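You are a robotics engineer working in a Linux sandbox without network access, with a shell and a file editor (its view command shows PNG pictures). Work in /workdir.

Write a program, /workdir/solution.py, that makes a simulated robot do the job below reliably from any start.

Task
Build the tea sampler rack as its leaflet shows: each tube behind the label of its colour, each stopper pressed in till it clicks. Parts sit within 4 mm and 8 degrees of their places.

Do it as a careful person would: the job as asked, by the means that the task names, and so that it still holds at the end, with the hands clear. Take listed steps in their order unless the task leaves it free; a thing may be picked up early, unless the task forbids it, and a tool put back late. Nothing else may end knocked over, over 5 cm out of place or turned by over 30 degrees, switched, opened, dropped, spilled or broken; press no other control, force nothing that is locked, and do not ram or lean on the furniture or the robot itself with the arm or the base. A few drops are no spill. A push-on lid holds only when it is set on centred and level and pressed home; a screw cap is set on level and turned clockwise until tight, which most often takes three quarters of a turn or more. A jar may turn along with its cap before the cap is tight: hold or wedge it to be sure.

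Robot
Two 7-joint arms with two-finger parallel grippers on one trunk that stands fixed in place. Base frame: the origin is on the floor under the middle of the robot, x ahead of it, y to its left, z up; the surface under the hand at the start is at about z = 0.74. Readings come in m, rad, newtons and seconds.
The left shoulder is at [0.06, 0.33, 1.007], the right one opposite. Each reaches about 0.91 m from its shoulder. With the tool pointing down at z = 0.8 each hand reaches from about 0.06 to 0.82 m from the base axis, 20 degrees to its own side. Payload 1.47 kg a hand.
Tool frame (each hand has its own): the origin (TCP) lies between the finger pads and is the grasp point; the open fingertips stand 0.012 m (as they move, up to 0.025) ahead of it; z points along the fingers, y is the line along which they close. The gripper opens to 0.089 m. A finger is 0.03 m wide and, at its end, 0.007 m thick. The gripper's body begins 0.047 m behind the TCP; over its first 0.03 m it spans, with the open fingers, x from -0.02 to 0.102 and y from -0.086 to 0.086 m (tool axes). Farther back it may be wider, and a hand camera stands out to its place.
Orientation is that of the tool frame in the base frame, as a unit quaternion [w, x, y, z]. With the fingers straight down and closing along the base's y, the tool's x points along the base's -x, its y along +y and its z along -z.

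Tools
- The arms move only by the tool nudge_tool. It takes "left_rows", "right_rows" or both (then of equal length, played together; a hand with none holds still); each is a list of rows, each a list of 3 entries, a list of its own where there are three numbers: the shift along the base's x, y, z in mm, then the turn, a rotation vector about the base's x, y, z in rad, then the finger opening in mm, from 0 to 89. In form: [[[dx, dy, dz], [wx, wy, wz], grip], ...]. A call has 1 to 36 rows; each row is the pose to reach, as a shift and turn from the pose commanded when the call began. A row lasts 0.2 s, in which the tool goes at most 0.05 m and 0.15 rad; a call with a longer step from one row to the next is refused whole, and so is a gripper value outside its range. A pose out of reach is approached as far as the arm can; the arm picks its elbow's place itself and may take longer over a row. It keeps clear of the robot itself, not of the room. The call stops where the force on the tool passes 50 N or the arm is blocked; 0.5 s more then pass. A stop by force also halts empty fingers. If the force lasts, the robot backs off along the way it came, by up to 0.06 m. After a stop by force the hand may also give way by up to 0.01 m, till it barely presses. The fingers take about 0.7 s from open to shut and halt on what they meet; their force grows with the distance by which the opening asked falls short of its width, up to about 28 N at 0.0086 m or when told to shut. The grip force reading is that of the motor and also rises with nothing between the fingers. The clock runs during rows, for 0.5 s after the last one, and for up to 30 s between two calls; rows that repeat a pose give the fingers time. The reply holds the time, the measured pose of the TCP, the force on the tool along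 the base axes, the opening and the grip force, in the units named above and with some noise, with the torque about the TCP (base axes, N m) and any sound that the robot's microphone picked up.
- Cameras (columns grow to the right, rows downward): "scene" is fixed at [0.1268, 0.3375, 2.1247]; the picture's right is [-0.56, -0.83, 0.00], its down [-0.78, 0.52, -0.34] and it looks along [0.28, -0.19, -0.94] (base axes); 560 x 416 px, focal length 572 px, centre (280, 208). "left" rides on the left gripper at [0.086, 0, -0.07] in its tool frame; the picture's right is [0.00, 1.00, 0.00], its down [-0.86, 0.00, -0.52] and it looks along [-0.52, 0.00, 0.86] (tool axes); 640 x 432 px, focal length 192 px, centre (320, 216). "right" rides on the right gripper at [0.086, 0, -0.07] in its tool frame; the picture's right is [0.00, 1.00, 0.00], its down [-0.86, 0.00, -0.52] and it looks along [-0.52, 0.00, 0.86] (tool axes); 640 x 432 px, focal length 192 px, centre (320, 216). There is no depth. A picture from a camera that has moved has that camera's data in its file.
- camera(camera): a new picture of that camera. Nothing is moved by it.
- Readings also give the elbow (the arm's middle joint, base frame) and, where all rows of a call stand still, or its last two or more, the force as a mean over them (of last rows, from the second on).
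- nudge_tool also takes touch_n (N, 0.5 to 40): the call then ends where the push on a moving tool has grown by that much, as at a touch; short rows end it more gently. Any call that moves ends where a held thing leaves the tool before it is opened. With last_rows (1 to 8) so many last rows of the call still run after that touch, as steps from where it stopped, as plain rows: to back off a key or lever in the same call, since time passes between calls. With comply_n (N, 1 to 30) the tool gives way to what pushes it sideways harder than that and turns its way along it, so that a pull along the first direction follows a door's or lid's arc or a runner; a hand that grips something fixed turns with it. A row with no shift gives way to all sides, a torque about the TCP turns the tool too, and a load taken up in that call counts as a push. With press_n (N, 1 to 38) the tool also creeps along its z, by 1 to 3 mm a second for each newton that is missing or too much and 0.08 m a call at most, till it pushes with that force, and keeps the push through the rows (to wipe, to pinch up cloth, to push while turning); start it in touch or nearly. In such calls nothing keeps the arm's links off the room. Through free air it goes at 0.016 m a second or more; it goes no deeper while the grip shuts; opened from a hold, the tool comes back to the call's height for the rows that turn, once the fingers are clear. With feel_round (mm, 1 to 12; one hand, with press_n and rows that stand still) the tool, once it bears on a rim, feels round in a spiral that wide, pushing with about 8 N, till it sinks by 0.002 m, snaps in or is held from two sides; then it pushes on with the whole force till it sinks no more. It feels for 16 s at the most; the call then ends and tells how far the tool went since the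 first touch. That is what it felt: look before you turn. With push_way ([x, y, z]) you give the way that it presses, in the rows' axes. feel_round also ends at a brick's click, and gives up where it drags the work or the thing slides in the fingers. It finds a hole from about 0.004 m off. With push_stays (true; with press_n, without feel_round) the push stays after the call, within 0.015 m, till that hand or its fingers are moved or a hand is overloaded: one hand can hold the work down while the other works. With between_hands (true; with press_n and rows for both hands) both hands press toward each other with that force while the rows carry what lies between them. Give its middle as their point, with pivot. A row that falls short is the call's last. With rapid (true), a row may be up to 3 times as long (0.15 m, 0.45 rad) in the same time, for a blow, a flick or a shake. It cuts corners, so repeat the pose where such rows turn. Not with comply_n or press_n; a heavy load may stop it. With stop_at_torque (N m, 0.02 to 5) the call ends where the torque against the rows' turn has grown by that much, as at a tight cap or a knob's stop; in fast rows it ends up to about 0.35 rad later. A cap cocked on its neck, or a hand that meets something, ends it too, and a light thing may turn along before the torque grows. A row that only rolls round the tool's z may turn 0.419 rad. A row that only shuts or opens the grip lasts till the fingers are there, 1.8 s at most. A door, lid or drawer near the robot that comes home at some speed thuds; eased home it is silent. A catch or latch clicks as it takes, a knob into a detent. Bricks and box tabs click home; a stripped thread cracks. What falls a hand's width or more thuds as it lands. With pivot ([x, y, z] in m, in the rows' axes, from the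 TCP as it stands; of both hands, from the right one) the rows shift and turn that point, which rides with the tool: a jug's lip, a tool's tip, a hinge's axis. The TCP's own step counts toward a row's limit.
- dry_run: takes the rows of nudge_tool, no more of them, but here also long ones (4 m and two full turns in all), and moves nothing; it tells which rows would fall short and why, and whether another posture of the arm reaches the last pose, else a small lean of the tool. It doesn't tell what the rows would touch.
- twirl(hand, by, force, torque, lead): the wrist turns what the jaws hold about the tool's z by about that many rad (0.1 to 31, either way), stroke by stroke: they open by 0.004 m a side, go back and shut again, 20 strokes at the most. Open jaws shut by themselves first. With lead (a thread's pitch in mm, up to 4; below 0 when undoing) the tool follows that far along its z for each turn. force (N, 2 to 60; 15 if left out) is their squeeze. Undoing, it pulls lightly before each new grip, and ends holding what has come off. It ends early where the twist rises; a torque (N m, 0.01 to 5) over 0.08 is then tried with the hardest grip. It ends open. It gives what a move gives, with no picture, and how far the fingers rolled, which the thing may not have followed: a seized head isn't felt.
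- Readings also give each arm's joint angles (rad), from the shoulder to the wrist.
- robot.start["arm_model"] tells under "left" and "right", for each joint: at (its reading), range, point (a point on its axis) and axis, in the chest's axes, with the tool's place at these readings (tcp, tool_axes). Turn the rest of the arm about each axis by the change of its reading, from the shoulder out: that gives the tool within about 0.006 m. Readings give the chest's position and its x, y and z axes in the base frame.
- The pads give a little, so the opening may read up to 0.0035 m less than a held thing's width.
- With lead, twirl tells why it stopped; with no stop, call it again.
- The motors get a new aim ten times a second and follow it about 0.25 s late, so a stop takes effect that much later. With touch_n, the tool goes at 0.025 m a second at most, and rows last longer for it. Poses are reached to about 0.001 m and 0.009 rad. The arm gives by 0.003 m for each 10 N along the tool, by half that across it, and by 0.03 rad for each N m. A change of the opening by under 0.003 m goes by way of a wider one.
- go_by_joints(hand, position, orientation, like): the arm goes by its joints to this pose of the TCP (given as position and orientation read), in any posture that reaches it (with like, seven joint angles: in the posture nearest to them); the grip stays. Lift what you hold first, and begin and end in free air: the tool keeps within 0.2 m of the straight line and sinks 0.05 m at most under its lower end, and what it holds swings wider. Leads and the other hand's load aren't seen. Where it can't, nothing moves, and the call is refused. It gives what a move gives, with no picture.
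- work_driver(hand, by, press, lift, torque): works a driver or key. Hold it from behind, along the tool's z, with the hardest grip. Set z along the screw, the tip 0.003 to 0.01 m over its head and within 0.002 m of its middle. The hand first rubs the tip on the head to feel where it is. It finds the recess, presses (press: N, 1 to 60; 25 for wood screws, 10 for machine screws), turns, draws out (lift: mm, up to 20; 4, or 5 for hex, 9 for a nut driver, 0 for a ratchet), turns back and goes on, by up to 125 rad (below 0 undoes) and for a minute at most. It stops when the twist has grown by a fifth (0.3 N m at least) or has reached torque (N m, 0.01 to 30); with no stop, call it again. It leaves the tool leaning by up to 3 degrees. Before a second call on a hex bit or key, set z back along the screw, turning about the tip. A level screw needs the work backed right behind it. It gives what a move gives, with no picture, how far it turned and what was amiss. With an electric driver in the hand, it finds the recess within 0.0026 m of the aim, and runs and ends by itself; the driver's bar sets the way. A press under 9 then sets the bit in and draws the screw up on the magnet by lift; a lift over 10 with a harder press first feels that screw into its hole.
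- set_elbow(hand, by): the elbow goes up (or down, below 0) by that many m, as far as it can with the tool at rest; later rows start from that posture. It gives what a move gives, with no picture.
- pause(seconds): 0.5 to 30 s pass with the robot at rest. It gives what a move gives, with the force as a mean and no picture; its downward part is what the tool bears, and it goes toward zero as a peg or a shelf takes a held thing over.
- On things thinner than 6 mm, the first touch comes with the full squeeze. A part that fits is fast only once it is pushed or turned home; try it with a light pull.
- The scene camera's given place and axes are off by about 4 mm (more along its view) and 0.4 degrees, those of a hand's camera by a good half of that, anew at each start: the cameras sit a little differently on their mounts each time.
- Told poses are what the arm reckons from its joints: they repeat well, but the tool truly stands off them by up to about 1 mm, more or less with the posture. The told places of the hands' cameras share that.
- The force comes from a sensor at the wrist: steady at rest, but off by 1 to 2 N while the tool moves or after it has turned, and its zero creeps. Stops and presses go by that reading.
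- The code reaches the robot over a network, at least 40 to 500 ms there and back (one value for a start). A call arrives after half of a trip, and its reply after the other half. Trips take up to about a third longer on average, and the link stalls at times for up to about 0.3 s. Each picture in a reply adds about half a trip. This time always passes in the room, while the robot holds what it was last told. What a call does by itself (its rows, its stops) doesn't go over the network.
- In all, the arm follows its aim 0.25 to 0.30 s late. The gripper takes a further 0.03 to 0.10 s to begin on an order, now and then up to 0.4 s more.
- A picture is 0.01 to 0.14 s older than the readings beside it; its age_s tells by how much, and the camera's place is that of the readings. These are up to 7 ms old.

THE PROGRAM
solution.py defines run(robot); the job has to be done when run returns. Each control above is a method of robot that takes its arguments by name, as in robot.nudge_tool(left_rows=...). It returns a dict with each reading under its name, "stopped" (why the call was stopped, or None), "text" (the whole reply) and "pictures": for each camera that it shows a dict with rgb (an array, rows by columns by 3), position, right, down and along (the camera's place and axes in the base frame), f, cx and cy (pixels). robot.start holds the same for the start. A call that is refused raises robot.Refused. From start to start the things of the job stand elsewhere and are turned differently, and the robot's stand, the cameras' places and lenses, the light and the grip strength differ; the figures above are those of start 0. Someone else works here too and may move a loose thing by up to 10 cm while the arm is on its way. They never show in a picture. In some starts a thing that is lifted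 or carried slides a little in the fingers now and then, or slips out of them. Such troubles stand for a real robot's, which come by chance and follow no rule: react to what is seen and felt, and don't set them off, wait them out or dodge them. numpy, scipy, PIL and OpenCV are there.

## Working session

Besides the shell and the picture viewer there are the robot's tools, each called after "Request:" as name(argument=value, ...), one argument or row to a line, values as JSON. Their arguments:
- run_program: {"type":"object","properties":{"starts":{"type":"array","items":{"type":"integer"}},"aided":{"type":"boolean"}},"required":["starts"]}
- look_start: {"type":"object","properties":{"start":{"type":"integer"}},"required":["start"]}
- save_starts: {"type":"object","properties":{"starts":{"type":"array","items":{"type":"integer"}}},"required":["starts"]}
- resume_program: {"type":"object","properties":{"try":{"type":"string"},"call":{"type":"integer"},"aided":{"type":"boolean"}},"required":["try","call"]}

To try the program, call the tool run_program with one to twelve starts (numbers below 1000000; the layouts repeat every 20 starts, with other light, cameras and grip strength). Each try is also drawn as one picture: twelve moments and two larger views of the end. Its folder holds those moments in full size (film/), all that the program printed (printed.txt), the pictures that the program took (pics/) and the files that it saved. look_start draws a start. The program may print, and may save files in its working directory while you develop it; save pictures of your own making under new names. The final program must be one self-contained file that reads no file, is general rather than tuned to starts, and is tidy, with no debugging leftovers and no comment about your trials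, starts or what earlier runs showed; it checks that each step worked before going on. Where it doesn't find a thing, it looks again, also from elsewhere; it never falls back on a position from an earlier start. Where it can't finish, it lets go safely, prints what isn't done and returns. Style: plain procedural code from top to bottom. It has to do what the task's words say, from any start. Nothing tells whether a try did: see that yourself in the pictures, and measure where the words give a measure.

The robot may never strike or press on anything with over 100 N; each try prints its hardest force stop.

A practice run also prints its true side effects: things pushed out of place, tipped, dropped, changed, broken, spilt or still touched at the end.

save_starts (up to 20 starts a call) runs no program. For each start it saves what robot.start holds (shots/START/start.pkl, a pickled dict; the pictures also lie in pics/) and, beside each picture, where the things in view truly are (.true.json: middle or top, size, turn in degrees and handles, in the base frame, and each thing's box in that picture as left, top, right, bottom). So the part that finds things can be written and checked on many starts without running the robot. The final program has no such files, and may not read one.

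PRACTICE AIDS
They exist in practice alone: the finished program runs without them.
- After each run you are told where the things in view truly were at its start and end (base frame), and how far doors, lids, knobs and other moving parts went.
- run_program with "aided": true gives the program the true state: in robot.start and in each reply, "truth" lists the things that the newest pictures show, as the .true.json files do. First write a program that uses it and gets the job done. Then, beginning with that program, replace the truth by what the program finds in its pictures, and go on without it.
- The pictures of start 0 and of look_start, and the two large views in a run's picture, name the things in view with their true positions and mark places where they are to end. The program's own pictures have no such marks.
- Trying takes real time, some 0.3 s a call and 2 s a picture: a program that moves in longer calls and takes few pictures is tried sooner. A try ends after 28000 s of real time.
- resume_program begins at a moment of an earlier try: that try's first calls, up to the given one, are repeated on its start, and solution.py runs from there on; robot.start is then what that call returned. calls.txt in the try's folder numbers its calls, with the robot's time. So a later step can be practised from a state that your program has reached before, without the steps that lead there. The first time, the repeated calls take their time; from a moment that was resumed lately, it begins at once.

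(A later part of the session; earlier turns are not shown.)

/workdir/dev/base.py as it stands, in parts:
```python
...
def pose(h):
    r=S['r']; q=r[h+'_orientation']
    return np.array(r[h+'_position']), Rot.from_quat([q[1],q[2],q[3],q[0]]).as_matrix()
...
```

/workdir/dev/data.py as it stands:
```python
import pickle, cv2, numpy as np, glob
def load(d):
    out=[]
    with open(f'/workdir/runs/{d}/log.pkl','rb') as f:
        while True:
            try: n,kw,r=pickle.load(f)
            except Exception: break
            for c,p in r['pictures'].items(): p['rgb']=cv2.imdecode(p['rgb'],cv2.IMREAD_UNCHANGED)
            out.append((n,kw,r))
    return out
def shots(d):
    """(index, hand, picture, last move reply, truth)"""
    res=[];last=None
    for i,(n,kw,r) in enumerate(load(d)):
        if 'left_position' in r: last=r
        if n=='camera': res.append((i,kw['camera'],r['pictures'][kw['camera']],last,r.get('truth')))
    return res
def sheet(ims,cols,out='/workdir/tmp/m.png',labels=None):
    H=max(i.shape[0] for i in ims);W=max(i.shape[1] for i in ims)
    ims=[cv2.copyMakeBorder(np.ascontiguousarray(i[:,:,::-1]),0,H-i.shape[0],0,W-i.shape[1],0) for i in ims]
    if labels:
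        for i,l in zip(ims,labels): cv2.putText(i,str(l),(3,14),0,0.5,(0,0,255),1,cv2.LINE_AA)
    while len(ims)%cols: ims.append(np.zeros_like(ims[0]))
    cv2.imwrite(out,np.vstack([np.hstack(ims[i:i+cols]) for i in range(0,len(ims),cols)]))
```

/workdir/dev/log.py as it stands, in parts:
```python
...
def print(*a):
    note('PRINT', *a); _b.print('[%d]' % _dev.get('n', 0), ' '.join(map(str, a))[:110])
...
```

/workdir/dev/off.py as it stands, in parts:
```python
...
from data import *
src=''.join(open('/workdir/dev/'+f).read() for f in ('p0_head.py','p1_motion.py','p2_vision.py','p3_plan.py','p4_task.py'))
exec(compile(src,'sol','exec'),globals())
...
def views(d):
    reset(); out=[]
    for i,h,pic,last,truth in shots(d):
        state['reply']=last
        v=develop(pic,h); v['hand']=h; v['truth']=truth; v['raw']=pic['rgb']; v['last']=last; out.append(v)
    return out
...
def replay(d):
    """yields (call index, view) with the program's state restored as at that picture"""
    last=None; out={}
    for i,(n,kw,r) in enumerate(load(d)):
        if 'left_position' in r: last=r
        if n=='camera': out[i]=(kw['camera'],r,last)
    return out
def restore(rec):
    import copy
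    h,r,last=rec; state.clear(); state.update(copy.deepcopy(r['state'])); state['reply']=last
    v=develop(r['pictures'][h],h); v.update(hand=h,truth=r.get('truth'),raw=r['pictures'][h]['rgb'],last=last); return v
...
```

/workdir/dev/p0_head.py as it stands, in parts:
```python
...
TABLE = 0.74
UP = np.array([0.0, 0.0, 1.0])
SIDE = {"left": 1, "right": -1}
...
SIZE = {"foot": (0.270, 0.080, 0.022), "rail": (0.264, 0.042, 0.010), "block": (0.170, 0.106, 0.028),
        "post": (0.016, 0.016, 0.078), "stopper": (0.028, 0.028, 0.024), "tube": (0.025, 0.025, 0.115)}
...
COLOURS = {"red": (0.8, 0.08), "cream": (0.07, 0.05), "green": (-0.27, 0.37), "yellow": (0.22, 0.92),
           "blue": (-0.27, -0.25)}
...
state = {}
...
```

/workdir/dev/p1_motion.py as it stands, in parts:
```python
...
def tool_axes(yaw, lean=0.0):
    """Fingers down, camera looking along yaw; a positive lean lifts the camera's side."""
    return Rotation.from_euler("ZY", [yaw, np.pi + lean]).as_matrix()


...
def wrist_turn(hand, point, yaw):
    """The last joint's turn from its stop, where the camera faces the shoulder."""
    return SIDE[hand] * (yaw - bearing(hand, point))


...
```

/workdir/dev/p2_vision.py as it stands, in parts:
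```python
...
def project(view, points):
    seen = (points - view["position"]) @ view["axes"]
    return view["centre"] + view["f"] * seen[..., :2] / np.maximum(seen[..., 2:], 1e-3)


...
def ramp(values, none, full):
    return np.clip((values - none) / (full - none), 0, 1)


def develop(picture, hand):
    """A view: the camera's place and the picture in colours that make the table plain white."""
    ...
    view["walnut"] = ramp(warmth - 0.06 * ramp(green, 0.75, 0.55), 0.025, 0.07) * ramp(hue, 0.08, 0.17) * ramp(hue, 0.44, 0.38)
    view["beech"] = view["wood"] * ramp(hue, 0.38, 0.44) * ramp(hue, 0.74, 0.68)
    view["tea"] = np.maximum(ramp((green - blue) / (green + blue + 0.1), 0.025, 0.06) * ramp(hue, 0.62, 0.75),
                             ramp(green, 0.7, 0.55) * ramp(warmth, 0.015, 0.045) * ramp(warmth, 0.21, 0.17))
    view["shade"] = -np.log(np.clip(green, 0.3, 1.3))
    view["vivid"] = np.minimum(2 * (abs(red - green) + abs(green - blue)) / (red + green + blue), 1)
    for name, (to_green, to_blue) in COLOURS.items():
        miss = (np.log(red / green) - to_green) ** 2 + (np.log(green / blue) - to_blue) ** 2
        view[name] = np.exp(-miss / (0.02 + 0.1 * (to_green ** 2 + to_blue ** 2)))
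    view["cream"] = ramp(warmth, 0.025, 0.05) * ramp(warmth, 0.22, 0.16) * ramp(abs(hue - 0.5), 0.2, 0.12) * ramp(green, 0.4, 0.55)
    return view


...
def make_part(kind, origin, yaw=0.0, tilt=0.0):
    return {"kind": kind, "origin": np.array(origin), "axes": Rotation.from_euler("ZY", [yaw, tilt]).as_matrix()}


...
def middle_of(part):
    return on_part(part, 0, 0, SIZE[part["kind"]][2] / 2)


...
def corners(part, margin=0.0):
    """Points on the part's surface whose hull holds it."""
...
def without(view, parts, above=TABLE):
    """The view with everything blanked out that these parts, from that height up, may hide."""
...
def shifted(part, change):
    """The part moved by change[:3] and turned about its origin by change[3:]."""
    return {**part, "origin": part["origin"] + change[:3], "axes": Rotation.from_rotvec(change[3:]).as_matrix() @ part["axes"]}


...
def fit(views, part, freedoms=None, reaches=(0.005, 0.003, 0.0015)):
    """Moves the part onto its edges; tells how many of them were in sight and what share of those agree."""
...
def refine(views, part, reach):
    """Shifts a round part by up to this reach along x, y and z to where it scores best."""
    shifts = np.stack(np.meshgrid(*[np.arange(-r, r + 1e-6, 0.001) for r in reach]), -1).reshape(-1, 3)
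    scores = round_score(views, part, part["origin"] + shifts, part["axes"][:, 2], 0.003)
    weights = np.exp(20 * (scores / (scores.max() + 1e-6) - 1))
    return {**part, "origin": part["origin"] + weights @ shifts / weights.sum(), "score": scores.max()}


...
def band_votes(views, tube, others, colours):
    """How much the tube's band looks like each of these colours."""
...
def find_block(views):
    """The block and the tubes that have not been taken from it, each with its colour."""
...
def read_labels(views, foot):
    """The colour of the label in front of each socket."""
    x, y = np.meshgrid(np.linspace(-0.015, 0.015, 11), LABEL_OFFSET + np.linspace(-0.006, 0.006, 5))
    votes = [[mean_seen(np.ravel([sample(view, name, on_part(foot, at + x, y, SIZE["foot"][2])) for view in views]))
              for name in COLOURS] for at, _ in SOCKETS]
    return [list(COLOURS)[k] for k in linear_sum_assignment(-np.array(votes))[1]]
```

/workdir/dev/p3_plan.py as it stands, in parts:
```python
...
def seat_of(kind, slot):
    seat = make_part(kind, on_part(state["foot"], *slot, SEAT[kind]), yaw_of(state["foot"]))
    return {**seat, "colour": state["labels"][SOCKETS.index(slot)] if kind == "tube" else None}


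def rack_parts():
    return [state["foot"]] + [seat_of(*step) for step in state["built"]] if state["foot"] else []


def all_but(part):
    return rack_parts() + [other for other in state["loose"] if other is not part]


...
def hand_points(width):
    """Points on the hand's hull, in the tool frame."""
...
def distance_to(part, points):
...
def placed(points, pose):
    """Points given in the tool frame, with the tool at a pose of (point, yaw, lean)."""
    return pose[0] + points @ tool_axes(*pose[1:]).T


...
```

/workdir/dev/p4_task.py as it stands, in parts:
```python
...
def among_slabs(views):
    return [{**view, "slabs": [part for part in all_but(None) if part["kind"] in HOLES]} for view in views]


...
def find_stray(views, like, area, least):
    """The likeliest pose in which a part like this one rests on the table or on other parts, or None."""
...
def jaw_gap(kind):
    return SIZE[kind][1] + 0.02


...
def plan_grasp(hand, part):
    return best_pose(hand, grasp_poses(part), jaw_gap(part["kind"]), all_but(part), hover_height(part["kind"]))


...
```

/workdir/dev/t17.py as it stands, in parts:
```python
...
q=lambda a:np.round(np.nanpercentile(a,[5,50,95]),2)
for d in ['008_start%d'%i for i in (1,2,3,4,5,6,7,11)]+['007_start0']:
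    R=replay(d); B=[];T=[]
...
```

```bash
    note("calibrated", hand, np.round(1000 * state["correction"][hand], 1), "agree %.2f" % fit(views, state["foot"])["agree"])  #D


# ---------------------------------------------------------------- picking up

def jaw_gap(kind):
    return SIZE[kind][1] + 0.02


def hover_height(kind):
    """How far the hand rises from a grasp till its fingertips are well over the part."""
    return SIZE[kind][2] - GRASP[kind] + (0.085 if kind == "rail" else 0.05)


def resting_lean(kind, up):
    """The lean at which to let go of a part whose axis lies so in the tool frame, and a cost for how well it then stands.

    A part that cannot be turned upright in one go is laid on its side."""
    standing = np.arctan2(up[0], -up[2])
    lean = np.clip(standing, LEAST_LEAN, MOST_LEAN[kind])
    if abs(lean - standing) <= RIGHTS_ITSELF[kind]:
        return lean, 0.5 * abs(lean - standing) / RIGHTS_ITSELF[kind]
    lying = standing - np.sign(standing) * np.pi / 2
    lean = np.clip(lying, LEAST_LEAN, MOST_LEAN[kind])
    return lean, 3 + 4 * abs(lean - lying)


def grasp_poses(part):
    """Pairs of pose and cost: from straight above, or for a stray at any lean that keeps the fingers off the table."""
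    kind, axis = part["kind"], part["axes"][:, 2]
    if "stray" not in part:
        yaws = yaws_along(yaw_of(part), np.pi if kind == "rail" or "hole" in part else np.pi / 12)
        return [((on_part(part, 0, 0, GRASP[kind]), yaw, 0.0), 0.0) for yaw in yaws]
    hull = hand_points(SIZE[kind][1])
    choices = []
    for yaw in yaws_along(yaw_of(part), np.pi / 6 if kind != "rail" and abs(axis[2]) > 0.98 else np.pi):
        for lean in np.arange(LEAST_LEAN, 1.0, 0.087):
            axes = tool_axes(yaw, lean)
            resting, cost = resting_lean(kind, axis @ axes)
            for overlap in (0.011, 0.008, 0.006, 0.004):
                point = on_part(part, 0, 0, GRASP[kind] - 0.014) - (fingertip(SIZE[kind][1]) - overlap) * axes[:, 2]
                if placed(hull, (point, yaw, lean))[:, 2].min() > TABLE + 0.0012:
                    choices.append(((point, yaw, lean), cost + abs(lean) + 0.5 * abs(resting) + 100 * (0.011 - overlap)))
                    break
    return choices


def plan_grasp(hand, part):
    return best_pose(hand, grasp_poses(part), jaw_gap(part["kind"]), all_but(part), hover_height(part["kind"]))


def refit_tube(view, tube):
    """Places the tubes by the block that they stand in, and makes sure of this one's colour."""
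    block = next(part for part in state["loose"] if part["kind"] == "block")
    tubes = [part for part in state["loose"] if "hole" in part]
    found = fit([without(view, tubes, TABLE + SIZE["block"][2])], block)
    note("block", np.round(1000 * (found["origin"] - block["origin"])[:2], 1), "agree %.2f of %d" % (found["agree"], found["sought"]))  #D
    if found["agree"] < 0.7:
        found = next(iter(find_block([without(view, rack_parts())])), found)
        if found["agree"] < 0.7:
            return False
    block.update(found)
    for other in tubes:
        other.update(tube_in(block, other["hole"]))
    votes = band_votes([view], tube, tubes, COLOURS)
    note("votes", tube["colour"], np.round(votes, 2))  #D
    return votes[list(COLOURS).index(tube["colour"])] > max(0.1, 0.7 * votes.max())


def refit(view, part):
    """Corrects a loose part's place from a close view, searching round about if it was moved; False if it is not seen."""
    kind = part["kind"]
    if "hole" in part:
        return refit_tube(view, part)
    if "stray" in part:
        score = fit([view], part)["agree"] if kind == "rail" else score_of(among_slabs([view]), part)
        note("stray score %.2f" % score)  #D
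        return score > 0.12
    view = without(view, [other for other in all_but(part) if other["kind"] in (kind, "foot", "block", "tube")])
    if kind == "tube":
        found = refine([view], part, (0.007, 0.007, 0))
        note("free tube", np.round(1000 * (found["origin"] - part["origin"])[:2], 1), "score %.2f" % found["score"])  #D
        part.update(found)
        return part["score"] > SEEN[kind]
    for search in (False, True):
        if not search:
            guesses = [part]
        elif kind == "rail":
            guesses = scan_for_slab([view], kind)
        else:
            guesses = scan_for_upright([view], kind, (part["origin"] - 0.13, part["origin"] + 0.13))
        for guess in guesses:
            found = fit([view], guess)
            note(kind, "search" if search else "", np.round(1000 * (found["origin"] - part["origin"])[:2], 1), "agree %.2f of %d" % (found["agree"], found["sought"]), "" if kind == "rail" else "score %.2f" % score_of([view], found))  #D
            if found["agree"] > 0.6 if kind == "rail" else score_of([view], found) > (0.75 if search else 0.45):
                part.update(found)
                return True
    return False


def take_hold(robot, hand, part):
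    """Shuts the fingers on a loose part after a look from above and another from between them."""
    kind = part["kind"]
    rise = hover_height(kind) * UP
    park(robot, OTHER[hand])
    state["aim"][hand]["grip"] = jaw_gap(kind)
    for _ in range(4):
        (point, yaw, lean), cost = plan_grasp(hand, part)
        if cost > 10:
            raise Trouble(f"the {hand} hand cannot get at the {kind}")
        go_over(robot, hand, point + rise, yaw, lean)
        if not refit(look(robot, hand), part):
            raise Trouble(f"the {kind} is not where it was")
        pose = min((pose for pose, _ in grasp_poses(part)), key=lambda pose: abs(pose[1] - yaw) + abs(pose[2] - lean))
        if np.linalg.norm(pose[0] - point) < 0.008 and abs(pose[1] - yaw) < 0.1:
            break
    else:
        raise Trouble(f"the {kind} is seen in a new place each time")
    note("pick", kind, hand, "turn %.2f lean %.2f cost %.2f" % (wrist_turn(hand, point, yaw), lean, cost), state["reply"][hand + "_joint angles"])  #D
    lift_elbow(robot, hand)
    aimed_at = part["origin"]
    check_move(hand, travel(robot, hand, [(pose[0] + 0.7 * rise, *pose[1:]), pose], 0.005, touch_n=5))
    if not refit(look(robot, hand), part) or np.linalg.norm(part["origin"] - aimed_at) > 0.006:
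        raise Trouble(f"the {kind} is not between the fingers")
    set_grip(robot, hand, 0.0)
    note("opening", opening(hand))  #D
    state["loose"] = [other for other in state["loose"] if other is not part]
    if "hole" in part:
        state["taken"][part["colour"]] = part["hole"]
    if abs(opening(hand) - SIZE[kind][1]) > 0.004:
        raise Trouble(f"the fingers did not close on the {kind}")
    point, axes = tool_pose(hand)
    up = part["axes"][:, 2] @ axes
    state["held"] = {**make_part(kind, (part["origin"] - point) @ axes * [1, 0, 1], 0.0, np.arctan2(up[0], up[2])),
                     "hand": hand, "colour": part.get("colour")}


def pick_up(robot, hand, part):
    take_hold(robot, hand, part)
    check_move(hand, travel(robot, hand, [aimed_pose(hand, 0.04)], 0.015))


# ---------------------------------------------------------------- setting down and fitting in

def holding_pose(origin, yaw):
    """The hand's pose that has the held part ready to be let go, with its origin here."""
    lean, _ = resting_lean(state["held"]["kind"], state["held"]["axes"][:, 2])
    return origin - tool_axes(yaw, lean) @ state["held"]["origin"], yaw, lean


def place_yaws(seat):
    """Along the rack; for a post any that keeps the camera on the side where it sees the foot."""
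    if seat["kind"] != "post":
        return yaws_along(yaw_of(seat), np.pi)
    outward = unit(seat["origin"] - state["foot"]["origin"])
    return [yaw for yaw in yaws_along(yaw_of(seat), np.pi / 12) if heading(yaw) @ outward > 0.1]


def plan_place(hand, seat):
    kind = seat["kind"]
    choices = [((on_part(seat, 0, 0, GRASP[kind]), yaw, 0.0), 0.0) for yaw in place_yaws(seat)]
    return best_pose(hand, choices, SIZE[kind][1] + 0.014, all_but(None), DEPTH[kind] + 0.04)


def listen(hand, reply):
    state["clicked"] |= "snap" in str(reply.get("heard"))
    if opening(hand) < SIZE[state["held"]["kind"]][1] - 0.012:
        check_move(hand, reply)


def lower(robot, origin, yaw, force):
    """Lowers the held part toward this place till it meets something; tells how far above it stopped."""
    hand = state["held"]["hand"]
    point, yaw, lean = holding_pose(origin, yaw)
    sag = placed(state["held"]["origin"], aimed_pose(hand)) - held_parts(hand)[0]["origin"]
    reply = travel(robot, hand, [(point + sag * [0.5, 0.5, 0], yaw, lean)], 0.0025, touch_n=force)
    listen(hand, reply)
    note("lower", np.round(1000 * (held_parts(hand)[0]["origin"] - origin), 1), "sag", np.round(1000 * sag[:2], 1), reply[hand + "_force"], bool(reply["stopped"]), reply.get("heard"))  #D
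    return held_parts(hand)[0]["origin"][2] - origin[2]


def feel_in(robot, hand):
    """Leans the held part on the rim that stopped it and, only if it does bear there, feels round for the hole."""
    unloaded = state["reply"][hand + "_force"][2]
    reply = send(robot, hand, [aimed_pose(hand, -depth) for depth in (0.001, 0.002, 0.0025, 0.0025)])
    listen(hand, reply)
    note("lean", reply[hand + "_force"], reply[hand + "_position"])  #D
    if reply[hand + "_force"][2] - unloaded > 3 and not state["clicked"]:
        reply = send(robot, hand, [aimed_pose(hand)] * 3, press_n=10, feel_round=3, push_way=[0, 0, -1])
        listen(hand, reply)
        note("feel", str(reply["stopped"])[30:80], reply.get("heard"), [v for k, v in reply.items() if "first touch" in k])  #D


def let_go(robot):
    hand, kind = state["held"]["hand"], state["held"]["kind"]
    state["held"] = None
    set_grip(robot, hand, SIZE[kind][1] + 0.014)
    travel(robot, hand, [aimed_pose(hand, hover_height(kind))], 0.02)
    if np.linalg.norm(tool_pose(hand)[0] - aimed_pose(hand)[0]) > 0.002:  # pressing shifts the commanded pose
        state["aim"][hand]["point"] = tool_pose(hand)[0]


def push_home(robot, slot, yaw):
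    """Pushes the held part down into its seat, a stopper till it clicks, lets go and checks how it sits."""
    hand, kind = state["held"]["hand"], state["held"]["kind"]
    seat = seat_of(kind, slot)
    goal = seat["origin"] - 0.002 * UP
    state["clicked"] = False
    for force in (7, 9, 11) if kind == "stopper" else (4, 4, 4):
        short = lower(robot, goal, yaw, force) - 0.002
        if short > 0.003 and not state["clicked"]:
            feel_in(robot, hand)
            origin = held_parts(hand)[0]["origin"]
            short, goal = origin[2] - seat["origin"][2], at_height(origin, goal[2])
        if state["clicked"] or (short < 0.003 and kind != "stopper"):
            break
    home = state["clicked"] or short < 0.003
    if home or (kind == "stopper" and short < DEPTH[kind] - 0.002):  # pulled back, it would lift its tube
        let_go(robot)
    if not home:
        raise Trouble(f"the {kind} does not go in")
    view = look(robot, hand)
    truth_note(hand, seat)  #D
    if not sits_in_place([view], kind, slot):
        raise Trouble(f"the {kind} does not sit in its place")
    state["built"].append((kind, slot))


def fit_in(robot, slot):
    """Carries the held part over its seat, aims it by a look at the rack from there, and pushes it home."""
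    hand, kind = state["held"]["hand"], state["held"]["kind"]
    (_, yaw, _), cost = plan_place(hand, seat_of(kind, slot))
    for _ in range(4):
        aimed = seat_of(kind, slot)
        origin = aimed["origin"] + (DEPTH[kind] + 0.015) * UP
        if kind == "rail":  # it would hide the foot
            aside = 0.07 * aimed["axes"][:, 1]
            origin = at_height(origin - np.sign(aside[0]) * aside, CRUISE)
        point, yaw, lean = holding_pose(origin, yaw)
        go_over(robot, hand, within_reach(hand, point, 0.004), yaw, lean)
        view = look(robot, hand)
        truth_note(hand)  #D
        if not fit_rack([without(view, held_parts(hand))], state["foot"]):
            raise Trouble("the rack is not where it was")
        seat = seat_of(kind, slot)
        yaw += wrap(yaw_of(seat) - yaw_of(aimed))
        if np.linalg.norm(seat["origin"] - aimed["origin"]) < 0.005:
            break
    if kind == "rail":
        go_over(robot, hand, *holding_pose(seat["origin"] + (DEPTH[kind] + 0.015) * UP, yaw))
    note("place", kind, hand, "turn %.2f cost %.2f" % (wrist_turn(hand, seat["origin"], yaw), cost), state["reply"][hand + "_joint angles"])  #D
    lower(robot, seat["origin"] + (DEPTH[kind] + 0.004) * UP, yaw, 4)
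    push_home(robot, slot, yaw)


def plan_set_down(takers):
    """A free place amid those where parts have stood, which one of these hands reaches, and the yaw to set the held part there."""
    held = state["held"]
    hand, kind = held["hand"], held["kind"]
    stood = np.array(state["table spots"])
    spots = np.concatenate([(stood[:, None] + share * (stood - stood[:, None])).reshape(-1, 3) for share in (0.25, 0.5)])
    spots = 0.02 * np.unique(np.round(spots / 0.02), axis=0) * [1, 1, 0] + TABLE * UP
    body = placed(corners(held), holding_pose(np.zeros(3), 0.0))
    lift = -body[:, 2].min() * UP
    choices = []
    for yaw in np.arange(12) * np.pi / 6:
        points = spots[:, None] + placed(corners(held), holding_pose(lift, yaw))
        room = np.min([distance_to(other, points) for other in all_but(None)] + [distance_to_leaflet(points)], axis=(0, 2))
        for spot, gap in zip(spots, room):
            spare = max(spare_reach(taker, spot + 0.2 * UP) for taker in takers)
            cost = 40 * max(0, 0.07 - gap) + 100 * max(0, 0.03 - spare) + 2 * np.linalg.norm(spot - tool_pose(hand)[0])
            point, _, lean = holding_pose(spot + lift, yaw)
            choices += [((point, y, lean), cost + 0.1 * abs(y - aimed_pose(hand)[1])) for y in yaw + 2 * np.pi * np.arange(-2, 2) if gap > 0.01]
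    pose, cost = best_pose(hand, choices, jaw_gap(kind), all_but(None), hover_height(kind))
    note("set down", kind, np.round(pose[0], 3), "turn %.2f lean %.2f cost %.2f" % (wrist_turn(hand, pose[0], pose[1]), pose[2], cost))  #D
    return placed(held["origin"], pose), pose[1]


def set_down(robot, takers):
    """Puts the held part on the table, upright if it can be turned so, and returns it as a loose part."""
    hand = state["held"]["hand"]
    origin, yaw = plan_set_down(takers)
    point, yaw, lean = holding_pose(origin + 0.012 * UP, yaw)
    if abs(lean - aimed_pose(hand)[2]) > 0.4:
        over = (point, yaw, min(lean, aimed_pose(hand)[2], key=abs))
        go_over(robot, hand, at_height(point, clear_heights(hand, [over])[0]), *over[1:])
    go_over(robot, hand, point, yaw, lean)
    truth_note(hand)  #D
    lower(robot, origin - 0.004 * UP, yaw, 3)
    part = {key: held_parts(hand)[0][key] for key in ("kind", "origin", "axes", "colour")}
    state["loose"].append(part)
    let_go(robot)
    if abs(lean) > 0.4:
        upright = (aimed_pose(hand)[0], yaw, 0.0)
        go_over(robot, hand, at_height(upright[0], clear_heights(hand, [upright])[0]), yaw)
    return part


def stand_on_table(part):
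    part.update(make_part(part["kind"], at_height(part["origin"], TABLE), yaw_of(part)))
    part.pop("stray", None)


# ---------------------------------------------------------------- the job

def inspect(robot, part):
    """Finds how a stray lies from three close views."""
    point = at_height(middle_of(part), CRUISE + 0.025)
    hand = max(SIDE, key=lambda h: min(spare_reach(h, point), 0.35))
    park(robot, OTHER[hand])
    state["aim"][hand]["grip"] = 0.06
    turns = sorted((0.5, 1.7, 2.9), reverse=bool(wrist_turn(hand, point, aimed_pose(hand)[1]) > 1.7))
    views = [look_from(robot, hand, point, turn) for turn in turns]
    truth_note(hand, None, True)  #D
    found = find_stray(views, part, (point - 0.08, point + 0.08), SEEN[part["kind"]] + 0.15)
    if found is None:
        state["bare spots"].append(middle_of(part))
        raise Trouble(f"there is no {part['kind']} where one seemed to be")
    part.update(found)
    height = corners(part)[:, 2].min() - TABLE
    if height < 0.003:
        part["origin"] = part["origin"] - height * UP


def retrieve(robot, part):
    """Takes a part that is not as it should be one step toward standing on the table or sitting in the rack."""
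    inspect(robot, part)
    kind, upright = part["kind"], part["axes"][2, 2]
    for slot in [slot for step_kind, slot in steps_left() if step_kind == kind]:
        seat = seat_of(kind, slot)
        miss = part["origin"] - seat["origin"]
        if kind == "stopper" and upright > 0.9 and np.hypot(*miss[:2]) < 0.007 and abs(miss[2]) < DEPTH[kind] + 0.004:
            part.update(seat, origin=at_height(seat["origin"], middle_of(part)[2] - SIZE[kind][2] / 2))
            del part["stray"]
            hand = min(SIDE, key=lambda h: plan_grasp(h, part)[1])
            take_hold(robot, hand, part)
            return push_home(robot, slot, aimed_pose(hand)[1])
        if alike(part, seat) and upright > 0.99 and np.linalg.norm(miss) < 0.006 and (kind != "rail" or steps_left()[0] == RAIL_STEP):
            state["loose"] = [other for other in state["loose"] if other is not part]
            return state["built"].append((kind, slot))
    if upright > (0.999 if kind == "rail" else 0.97) and middle_of(part)[2] < TABLE + SIZE[kind][2] / 2 + 0.004:
        part["origin"] = middle_of(part)
        return stand_on_table(part)
    pick_up(robot, min(SIDE, key=lambda h: plan_grasp(h, part)[1]), part)
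    set_down(robot, SIDE)["stray"] = True


def build_in(robot, kind, slot):
    """Fetches a part with a hand that reaches its seat, passing it across the table if need be, and fits it in."""
    seat = seat_of(kind, slot)
    parts = [part for part in state["loose"] if alike(part, seat)]
    if not parts:
        raise Trouble(f"no loose {kind} is to be seen")
    placing = {hand: plan_place(hand, seat)[1] + 0.3 * (hand != state["last hand"]) for hand in SIDE}
    choices = [(plan_grasp(hand, part)[1] + min(placing[hand], 5 + placing[OTHER[hand]]), hand, part) for hand in SIDE for part in parts]
    _, hand, part = min(choices, key=lambda choice: choice[0])
    pick_up(robot, hand, part)
    if placing[hand] > 5 + placing[OTHER[hand]]:
        hand = OTHER[hand]
        part = set_down(robot, [hand])
        stand_on_table(part)
        pick_up(robot, hand, part)
    state["last hand"] = hand
    fit_in(robot, slot)


def back_off(robot):
    """After a mishap: frees empty fingers, and rises straight up."""
    for hand in SIDE:
        if not held_parts(hand) and opening(hand) < 0.035:
            set_grip(robot, hand, opening(hand) + 0.014)
        point, yaw, lean = aimed_pose(hand)
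        height = clear_heights(hand, [aimed_pose(hand)])[0]
        if height > point[2]:
            travel(robot, hand, [(at_height(point, height), yaw, lean)], 0.015)


def next_move(robot):
    """Does the one thing that is due now."""
    strays = [part for part in state["loose"] if "stray" in part]
    if state["held"]:
        set_down(robot, SIDE)["stray"] = True
    elif not state["surveyed"]:
        survey(robot)
        for hand in sorted(set(SIDE) - state["calibrated"]):
            calibrate_on_foot(robot, hand)
        state["surveyed"] = True
    elif strays:
        retrieve(robot, strays[0])
    else:
        note("==", *steps_left()[0], "t=%.0f" % state["reply"]["t"])  #D
        build_in(robot, *steps_left()[0])
        state["surveyed"] = bool(steps_left())


def run(robot):
    state.update({"correction": {hand: np.zeros(6) for hand in SIDE}, "calibrated": set(), "white": {}, "overviews": 0,
                  "surveyed": False, "foot": None, "labels": None, "back": 0.55, "table spots": [], "bare spots": [],
                  "built": [], "loose": [], "taken": {}, "held": None, "awkward": [], "last hand": None, "clicked": False})
    start_arms(robot)
    most_built, moves_in_vain = 0, 0
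    while (steps_left() or not state["surveyed"]) and moves_in_vain < 20:
        try:
            next_move(robot)
        except (Trouble, robot.Refused) as trouble:
            print(f"Trouble: {trouble}.")
            state["surveyed"] = False
            back_off(robot)
        moves_in_vain = 0 if len(state["built"]) > most_built else moves_in_vain + 1
        most_built = max(most_built, len(state["built"]))
    try:
        if state["held"]:
            set_down(robot, SIDE)
        for hand in SIDE:
            park(robot, hand)
    except (Trouble, robot.Refused) as trouble:
        print(f"Trouble: {trouble}.")
    print("Not done: " + ", ".join(kind for kind, _ in steps_left()) if steps_left() else "The rack is built.")
''')
sub('p0_head.py','''WORK_AREA =''','''# The least score at which a part counts as seen.
SEEN = {"post": 0.3, "rail": 0.4, "tube": 0.2, "stopper": 0.35}
# Places of the left hand as (x, y, yaw), mirrored for the right one.
OVERVIEWS = [((0.52, 0.16, 0.3), (0.37, 0.27, 0.3)), ((0.52, 0.28, -0.1), (0.29, 0.18, 0.3)), ((0.55, 0.1, 0.8), (0.33, 0.4, 0.9))]
WORK_AREA =''')
E
./build.sh
```

```text
1461 ../solution.py
```

```bash
cd /workdir/dev && python3 - <<'E'
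s=open('off.py').read()
s=s.replace("state['reply']=last\n    v=develop(r[","state['reply']=last; state.setdefault('taken',{}); state.setdefault('bare spots',[])\n    v=develop(r[")
open('off.py','w').write(s)
E
cat > t18.py <<'E'
from off import *
import time
S={}
def note(*a): pass
for d in ['008_start%d'%i for i in (1,2,3,4,5,11)]+['007_start0']:
    R=replay(d); nb=0; ks=sorted(R)
    vs=[restore(R[i]) for i in ks[:4]]; st=R[ks[5]][1]['state']
    lab=read_labels(vs,st['foot']); b=find_block([without(v,[st['foot']]) for v in vs])
    print(d,lab==st['labels'],[(p['colour'],round(float(p['score']),2),[q['colour'] for q in st['loose'] if q.get('hole')==p['hole']]) for p in b[1:]])
    for i in ks:
        st=R[i][1]['state']
        if len(st['built'])>nb:
            nb=len(st['built']); v=restore(R[i]); kind,slot=state['built'].pop(); p=seat_of(kind,slot)
            if kind=='rail':
                top=p['origin'][2]+0.01; g=fit([without(v,rack_parts(),top)],p,np.eye(6))
                S.setdefault('rail',[]).append([1000*abs(corners(g)-corners(p))[:,2].max(),g['agree']]); continue
            t0=time.time(); g=refine(among_slabs([v]),p,(0.002,0.002,0.008)); dt=time.time()-t0
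            g2=refine(among_slabs([v]),shifted(p,-0.013*np.eye(6)[2]),(0.002,0.002,0.008))
            S.setdefault('seat '+kind+' '+(p.get('colour') or ''),[]).append([1000*(g['origin']-p['origin'])[2],g['score'],1000*(g2['origin']-p['origin'])[2]+13,g2['score'],dt])
        tubes=[p for p in st['loose'] if p['kind']=='tube']; h=R[i][0]; P=np.array(R[i][2][h+'_position'])
        for t in tubes:
            if np.linalg.norm((t['origin']-P)[:2])<0.008 and not st['held'] and P[2]<0.93:
                v=restore(R[i]); vo=band_votes([v],t,tubes,COLOURS); k=list(COLOURS).index(t['colour'])
                S.setdefault('vote %s %s'%(t['colour'],'low' if P[2]<0.87 else 'high'),[]).append([vo[k],np.delete(vo,k).max()])
for k,a in sorted(S.items()): print(k,len(a),np.round(np.percentile(a,[0,50,100],axis=0).T,2).tolist())
E
python3 t18.py
```

```text
008_start1 True [('red', 0.55, ['red']), ('cream', 0.89, ['cream']), ('green', 0.46, ['green']), ('yellow', 0.49, ['yellow']), ('blue', 0.22, ['blue'])]
008_start2 True [('red', 0.45, ['red']), ('cream', 0.94, ['cream']), ('green', 0.42, ['green']), ('yellow', 0.55, ['yellow']), ('blue', 0.35, ['blue'])]
008_start3 True [('red', 0.38, ['red']), ('cream', 0.85, ['cream']), ('green', 0.52, ['green']), ('yellow', 0.65, ['yellow']), ('blue', 0.39, ['blue'])]
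008_start4 True [('red', 0.43, ['red']), ('cream', 0.94, ['cream']), ('green', 0.53, ['green']), ('yellow', 0.62, ['yellow']), ('blue', 0.39, ['blue'])]
008_start5 True [('red', 0.45, ['red']), ('cream', 0.89, ['cream']), ('green', 0.47, ['green']), ('yellow', 0.53, ['yellow']), ('blue', 0.34, ['blue'])]
008_start11 True [('red', 0.44, ['red']), ('cream', 0.91, ['cream']), ('green', 0.52, ['green']), ('yellow', 0.66, ['yellow']), ('blue', 0.39, ['blue'])]
007_start0 True [('red', 0.46, ['red']), ('cream', 0.88, ['cream']), ('green', 0.49, ['green']), ('yellow', 0.64, ['yellow']), ('blue', 0.41, ['blue'])]
rail 7 [[0.26, 0.83, 1.09], [0.96, 0.99, 1.0]]
seat post  14 [[-3.68, -0.81, 2.46], [0.88, 0.98, 1.0], [5.51, 6.54, 7.37], [0.81, 0.93, 1.0], [0.03, 0.04, 0.04]]
seat stopper  30 [[-2.56, -1.12, 1.23], [0.05, 0.88, 1.0], [7.68, 7.88, 8.0], [0.03, 0.74, 0.98], [0.03, 0.03, 0.04]]
seat tube blue 6 [[-4.09, -2.38, -0.11], [0.06, 0.09, 0.11], [6.49, 7.12, 7.83], [0.06, 0.08, 0.09], [0.04, 0.04, 0.05]]
seat tube cream 6 [[-0.06, 2.1, 2.75], [0.31, 0.66, 0.81], [7.51, 7.63, 7.72], [0.28, 0.47, 0.49], [0.04, 0.04, 0.05]]
seat tube green 6 [[-0.2, 0.27, 0.88], [0.08, 0.14, 0.17], [2.98, 5.53, 7.94], [0.04, 0.05, 0.07], [0.04, 0.04, 0.05]]
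seat tube red 7 [[0.28, 0.49, 2.31], [0.09, 0.13, 0.16], [0.55, 3.05, 6.08], [0.04, 0.05, 0.08], [0.04, 0.05, 0.05]]
seat tube yellow 6 [[0.02, 1.06, 1.34], [0.32, 0.37, 0.4], [7.14, 7.25, 7.8], [0.17, 0.19, 0.22], [0.04, 0.04, 0.05]]
vote blue high 6 [[0.41, 0.43, 0.49], [0.02, 0.03, 0.06]]
vote blue low 6 [[0.41, 0.44, 0.52], [0.0, 0.0, 0.01]]
vote cream high 12 [[0.38, 0.88, 0.91], [0.01, 0.01, 0.01]]
vote cream low 6 [[0.8, 0.86, 0.91], [0.01, 0.01, 0.01]]
vote green high 6 [[0.46, 0.49, 0.5], [0.01, 0.01, 0.01]]
vote green low 6 [[0.38, 0.42, 0.44], [0.01, 0.01, 0.01]]
vote red high 7 [[0.31, 0.37, 0.45], [0.0, 0.06, 0.11]]
vote red low 7 [[0.3, 0.36, 0.4], [0.0, 0.0, 0.0]]
vote yellow high 6 [[0.64, 0.66, 0.71], [0.0, 0.0, 0.0]]
vote yellow low 6 [[0.55, 0.63, 0.67], [0.0, 0.0, 0.06]]
```

```bash
cd /workdir/dev && cat > t19.py <<'E'
from off import *
import time
C=pickle.load(open('cases.pkl','rb'))
_n=note
for c in C:
    T=np.array(c['t']['centre'])
    if T[0]>0.8: continue
    def note(*a): pass
    vs=[restore(r) for r in c['recs']]
    # known things from the truth
    tr={}
    for r in c['ov']+c['recs']:
        for t in r[1]['truth']: tr[(t['name'],tuple(np.round(np.array(t['centre'])/0.004)))]=t
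    state['loose']=[]
    for t in tr.values():
        k=t['name'].split()[-1]
        if k in SIZE and k!='foot' and t['tilt']<3 and np.linalg.norm(np.array(t['centre'])-T)>0.005:
            o=np.array(t['centre']); 
            if k=='block': o[2]=TABLE+0.014
            state['loose'].append({**make_part(k,o-SIZE[k][2]/2*UP,np.radians(t['yaw'])),'colour':t['name'].split()[0] if k=='tube' else None})
    like={'kind':c['kind'],'colour':c['colour']}
    t0=time.time(); p=find_stray(vs,like,(T-0.03,T+0.03) ,SEEN[c['kind']]+0.15); t1=time.time()
    if p is None: print(c['run'][9:],c['kind'],c['t']['tilt'],'NONE'); continue
    h=corners(p)[:,2].min()-TABLE
    if h<0.003: p['origin']=p['origin']-h*UP
    state['loose'].append(p)
    plans={h:plan_grasp(h,p) for h in SIDE}; hand=min(SIDE,key=lambda h:plans[h][1]); pose,cost=plans[hand]; t2=time.time()
    A=tool_axes(*pose[1:]); up=p['axes'][:,2]@A
    state['held']={**make_part(c['kind'],(p['origin']-pose[0])@A*[1,0,1],0.0,np.arctan2(up[0],up[2])),'hand':hand}
    state['loose'].pop(); state['aim'][hand].update(point=pose[0],yaw=pose[1],lean=pose[2])
    room=min(distance_to(o,placed(hand_points(jaw_gap(c['kind'])),pose)).min() for o in all_but(None))
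    L=[]
    def note(*a): L.extend(a)
    plan_set_down(SIDE); t3=time.time()
    print(c['run'][9:],c['colour'] or c['kind'],c['t']['tilt'],'err %.0f'%(1000*np.linalg.norm(middle_of(p)-T)),'sc %.2f'%p['score'],hand,'cost %.1f lean %.2f turn %.1f tip %.0f room %.0f'%(cost,pose[2],wrist_turn(hand,pose[0],pose[1]),1000*(placed(hand_points(SIZE[c['kind']][1]),pose)[:,2].min()-TABLE),1000*room),'|',L[-1],'| %.1f %.1f %.1f'%(t1-t0,t2-t1,t3-t2))
E
python3 t19.py
```

```text
stray? post None [ 0.526 -0.182  0.75 ] tilt 90 score 0.89 True
set down post [ 0.619 -0.26   0.79 ] turn 3.27 lean 1.39 cost 1.03Traceback (most recent call last):
  File "/workdir/dev/t19.py", line 35, in <module>
    print(c['run'][9:],c['colour'] or c['kind'],c['t']['tilt'],'err %.0f'%(1000*np.linalg.norm(middle_of(p)-T)),'sc %.2f'%p['score'],hand,'cost %.1f lean %.2f turn %.1f tip %.0f room %.0f'%(cost,pose[2],wrist_turn(hand,pose[0],pose[1]),1000*(placed(hand_points(SIZE[c['kind']][1]),pose)[:,2].min()-TABLE),1000*room),'|',L[-1],'| %.1f %.1f %.1f'%(t1-t0,t2-t1,t3-t2))
                                                                                                                                                                                                                                                                                                                                ~^^^^
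IndexError: list index out of range
```

```bash
cd /workdir/dev && python3 - <<'E'
def sub(f,a,b):
    s=open(f).read(); assert s.count(a)==1,(f,a,s.count(a)); open(f,'w').write(s.replace(a,b))
sub('p2_vision.py','''view[name] = np.exp(-miss / (0.02 + 0.1 * (to_green ** 2 + to_blue ** 2)))''','''view[name] = ramp(np.exp(-miss / (0.02 + 0.1 * (to_green ** 2 + to_blue ** 2))), 0.04, 0.35)''')
s=open('t19.py').read().replace("from off import *","from off import *\nimport off").replace("def note(*a): pass","off.note=lambda *a:None").replace("def note(*a): L.extend(a)","off.note=lambda *a:L.extend(a)")
open('t19.py','w').write(s)
E
python3 t18.py | grep -E "tube|vote|008_start1 "; python3 t19.py
```

```text
008_start1 True [('red', 0.8, ['red']), ('cream', 0.89, ['cream']), ('green', 0.73, ['green']), ('yellow', 0.73, ['yellow']), ('blue', 0.39, ['blue'])]
seat tube blue 6 [[-4.34, -0.57, 0.23], [0.12, 0.19, 0.26], [6.0, 7.09, 7.97], [0.12, 0.15, 0.21], [0.05, 0.05, 0.05]]
seat tube cream 6 [[-0.06, 2.1, 2.75], [0.31, 0.66, 0.81], [7.51, 7.63, 7.72], [0.28, 0.47, 0.49], [0.05, 0.05, 0.05]]
seat tube green 6 [[-0.18, 0.22, 0.72], [0.29, 0.33, 0.4], [5.51, 6.36, 7.49], [0.11, 0.15, 0.2], [0.05, 0.05, 0.06]]
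seat tube red 7 [[0.26, 0.78, 1.33], [0.36, 0.44, 0.48], [0.23, 5.79, 7.88], [0.15, 0.2, 0.25], [0.05, 0.05, 0.05]]
seat tube yellow 6 [[0.91, 1.26, 2.11], [0.46, 0.54, 0.57], [7.36, 7.8, 7.95], [0.19, 0.3, 0.39], [0.05, 0.05, 0.06]]
vote blue high 6 [[0.55, 0.63, 0.66], [0.02, 0.03, 0.06]]
vote blue low 6 [[0.65, 0.71, 0.73], [0.0, 0.0, 0.01]]
vote cream high 12 [[0.38, 0.88, 0.91], [0.0, 0.0, 0.0]]
vote cream low 6 [[0.8, 0.86, 0.91], [0.0, 0.0, 0.0]]
vote green high 6 [[0.76, 0.76, 0.82], [0.0, 0.0, 0.01]]
vote green low 6 [[0.73, 0.77, 0.79], [0.0, 0.0, 0.01]]
vote red high 7 [[0.53, 0.64, 0.76], [0.0, 0.06, 0.11]]
vote red low 7 [[0.59, 0.66, 0.73], [0.0, 0.0, 0.0]]
vote yellow high 6 [[0.84, 0.87, 0.89], [0.0, 0.0, 0.0]]
vote yellow low 6 [[0.78, 0.87, 0.88], [0.0, 0.0, 0.06]]
9 post 90 err 1 sc 0.89 right cost 14.6 lean -0.18 turn 5.2 tip 1 room -7 | turn 3.27 lean 1.39 cost 1.03 | 5.5 0.0 0.5
9 post 90 err 1 sc 0.80 right cost 15.2 lean -0.18 turn 4.6 tip 2 room -9 | turn 3.27 lean 1.38 cost 1.02 | 5.4 0.1 0.5
9 green 90 err 3 sc 0.70 left cost 5.1 lean -0.35 turn 1.5 tip 3 room 8 | turn 1.04 lean -0.35 cost 0.76 | 14.0 0.0 0.4
9 blue 90 err 3 sc 0.95 right cost 1.6 lean -0.18 turn 1.6 tip 3 room 81 | turn 3.27 lean 1.45 cost 1.57 | 9.8 0.0 0.5
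9 stopper 180 err 2 sc 0.73 right cost 6.6 lean -0.09 turn 2.4 tip 2 room 27 | turn 3.27 lean 0.90 cost 0.98 | 3.0 0.1 0.5
10 post 90 err 4 sc 0.91 left cost 8.5 lean -0.18 turn 1.2 tip 2 room 47 | turn 2.13 lean -0.26 cost 1.10 | 5.5 0.0 0.4
10 red 90 err 1 sc 0.85 left cost 4.4 lean 0.35 turn 3.3 tip 2 room 29 | turn 1.92 lean 0.35 cost 0.88 | 8.3 0.0 0.3
10 stopper 9 err 3 sc 1.00 right cost 12.3 lean -0.00 turn 2.2 tip 16 room -4 | turn 2.21 lean 0.05 cost 0.50 | 7.2 0.3 0.4
10 stopper 68 err 6 sc 0.97 left cost 1.1 lean -0.18 turn 1.6 tip 7 room 26 | turn 3.11 lean 0.90 cost 1.57 | 5.2 0.0 0.4
10 stopper 68 err 5 sc 0.96 left cost 1.1 lean -0.18 turn 2.0 tip 7 room 67 | turn 3.11 lean 0.90 cost 1.54 | 5.8 0.0 0.4
10 stopper 109 err 41 sc 1.00 right cost 12.3 lean -0.00 turn 1.0 tip 15 room -5 | turn 1.17 lean -0.00 cost 0.53 | 8.5 0.4 0.4
12 post 90 err 2 sc 0.89 right cost 13.5 lean -0.26 turn 1.0 tip 2 room -3 | turn 2.81 lean 1.35 cost 1.88 | 5.8 0.0 0.5
12 post 90 err 1 sc 0.91 right cost 13.8 lean -0.18 turn 4.3 tip 1 room -2 | turn 2.54 lean 1.40 cost 2.11 | 5.1 0.0 0.5
12 rail 12 err 1 sc 1.00 left cost 2.0 lean 0.35 turn 2.2 tip 11 room 2 | turn 2.24 lean 0.26 cost 2.39 | 3.4 0.0 0.2
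12 red 90 err 1 sc 0.87 left cost 6.8 lean -0.09 turn 4.7 tip 2 room 62 | turn 3.17 lean 1.45 cost 1.53 | 7.8 0.1 0.4
12 cream 90 err 3 sc 0.77 right cost 1.6 lean -0.18 turn 1.3 tip 3 room 23 | turn 3.15 lean 1.45 cost 1.54 | 8.1 0.0 0.4
12 stopper 69 err 33 sc 0.90 right cost 0.6 lean -0.09 turn 1.6 tip 9 room 38 | turn 3.15 lean 0.90 cost 0.80 | 8.4 0.0 0.4
12 stopper 69 err 5 sc 0.88 right cost 0.8 lean -0.26 turn 1.6 tip 6 room 38 | turn 3.15 lean 0.88 cost 0.82 | 7.3 0.0 0.4
13 post 90 err 2 sc 0.99 left cost 2.3 lean -0.26 turn 1.7 tip 1 room 34 | turn 3.26 lean 1.34 cost 2.57 | 5.4 0.0 0.4
13 red 90 err 2 sc 0.91 left cost 6.4 lean -0.09 turn 3.4 tip 4 room 26 | turn 3.26 lean 1.44 cost 1.86 | 9.5 0.1 0.4
13 stopper 90 NONE
13 stopper 68 err 6 sc 0.97 right cost 12.5 lean -0.09 turn 3.6 tip 9 room -1 | turn 2.41 lean 0.90 cost 1.26 | 6.4 0.1 0.3
14 post 90 NONE
14 post 106 err 9 sc 1.00 left cost 4.6 lean 0.08 turn 1.0 tip 8 room 4 | turn 2.05 lean -0.34 cost 1.48 | 4.8 0.0 0.4
14 cream 90 err 2 sc 0.90 left cost 3.4 lean -0.00 turn 3.2 tip 2 room 57 | turn 2.01 lean -0.04 cost 1.44 | 9.9 0.0 0.3
14 blue 97 err 3 sc 0.86 left cost 1.6 lean -0.26 turn 3.9 tip 2 room 45 | turn 3.18 lean 1.45 cost 1.05 | 10.6 0.0 0.4
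14 stopper 69 err 5 sc 0.98 right cost 0.7 lean -0.18 turn 2.2 tip 7 room 112 | turn 2.91 lean 0.90 cost 1.27 | 7.2 0.0 0.4
15 rail 10 err 1 sc 0.97 left cost 1.6 lean -0.09 turn 2.0 tip 23 room 4 | turn 3.16 lean -0.25 cost 1.97 | 3.9 0.0 0.2
15 red 90 err 2 sc 0.87 left cost 6.8 lean -0.09 turn 4.7 tip 2 room 94 | turn 3.06 lean 1.45 cost 1.13 | 10.7 0.0 0.4
15 cream 75 err 2 sc 0.86 left cost 12.9 lean -0.00 turn 2.1 tip 28 room -5 | turn 3.08 lean 1.27 cost 0.88 | 8.8 0.1 0.4
15 stopper 68 err 5 sc 0.99 left cost 1.1 lean -0.00 turn 1.5 tip 10 room 14 | turn 3.06 lean 0.90 cost 1.36 | 5.5 0.0 0.4
15 stopper 68 err 5 sc 1.00 right cost 1.0 lean -0.18 turn 4.1 tip 7 room 39 | turn 2.90 lean 0.89 cost 0.98 | 3.3 0.0 0.4
15 stopper 68 err 5 sc 0.99 left cost 4.3 lean -0.35 turn 0.7 tip 6 room 32 | turn 1.94 lean 0.16 cost 1.27 | 3.9 0.0 0.4
15 stopper 8 err 7 sc 0.82 right cost 12.9 lean -0.00 turn 1.1 tip 12 room -8 | turn 2.02 lean 0.58 cost 0.84 | 8.1 0.1 0.4
```

```bash
cd /workdir/dev && cat > t20.py <<'E'
from off import *
C=[c for c in pickle.load(open('cases.pkl','rb')) if c['t']['centre'][0]<0.8]
ims=[];lab=[]
for k in (0,1,10,11,12,20,21,22,29):
    c=C[k]; v=restore(c['recs'][1]); q=project(v,np.array(c['t']['centre']))
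    M=np.array([[2.5,0,200-2.5*q[0]],[0,2.5,150-2.5*q[1]]])
    im=cv2.warpAffine(np.clip(v['raw']*1.2,0,255).astype(np.uint8),M,(400,300),flags=cv2.INTER_CUBIC); cv2.circle(im,(200,150),3,(0,255,0),-1)
    ims.append(im); lab.append('%s %s %s'%(c['run'][9:],c['kind'],c['t']['tilt']))
sheet(ims,3,labels=lab)
E
python3 t20.py
```

```text
(no output)
```

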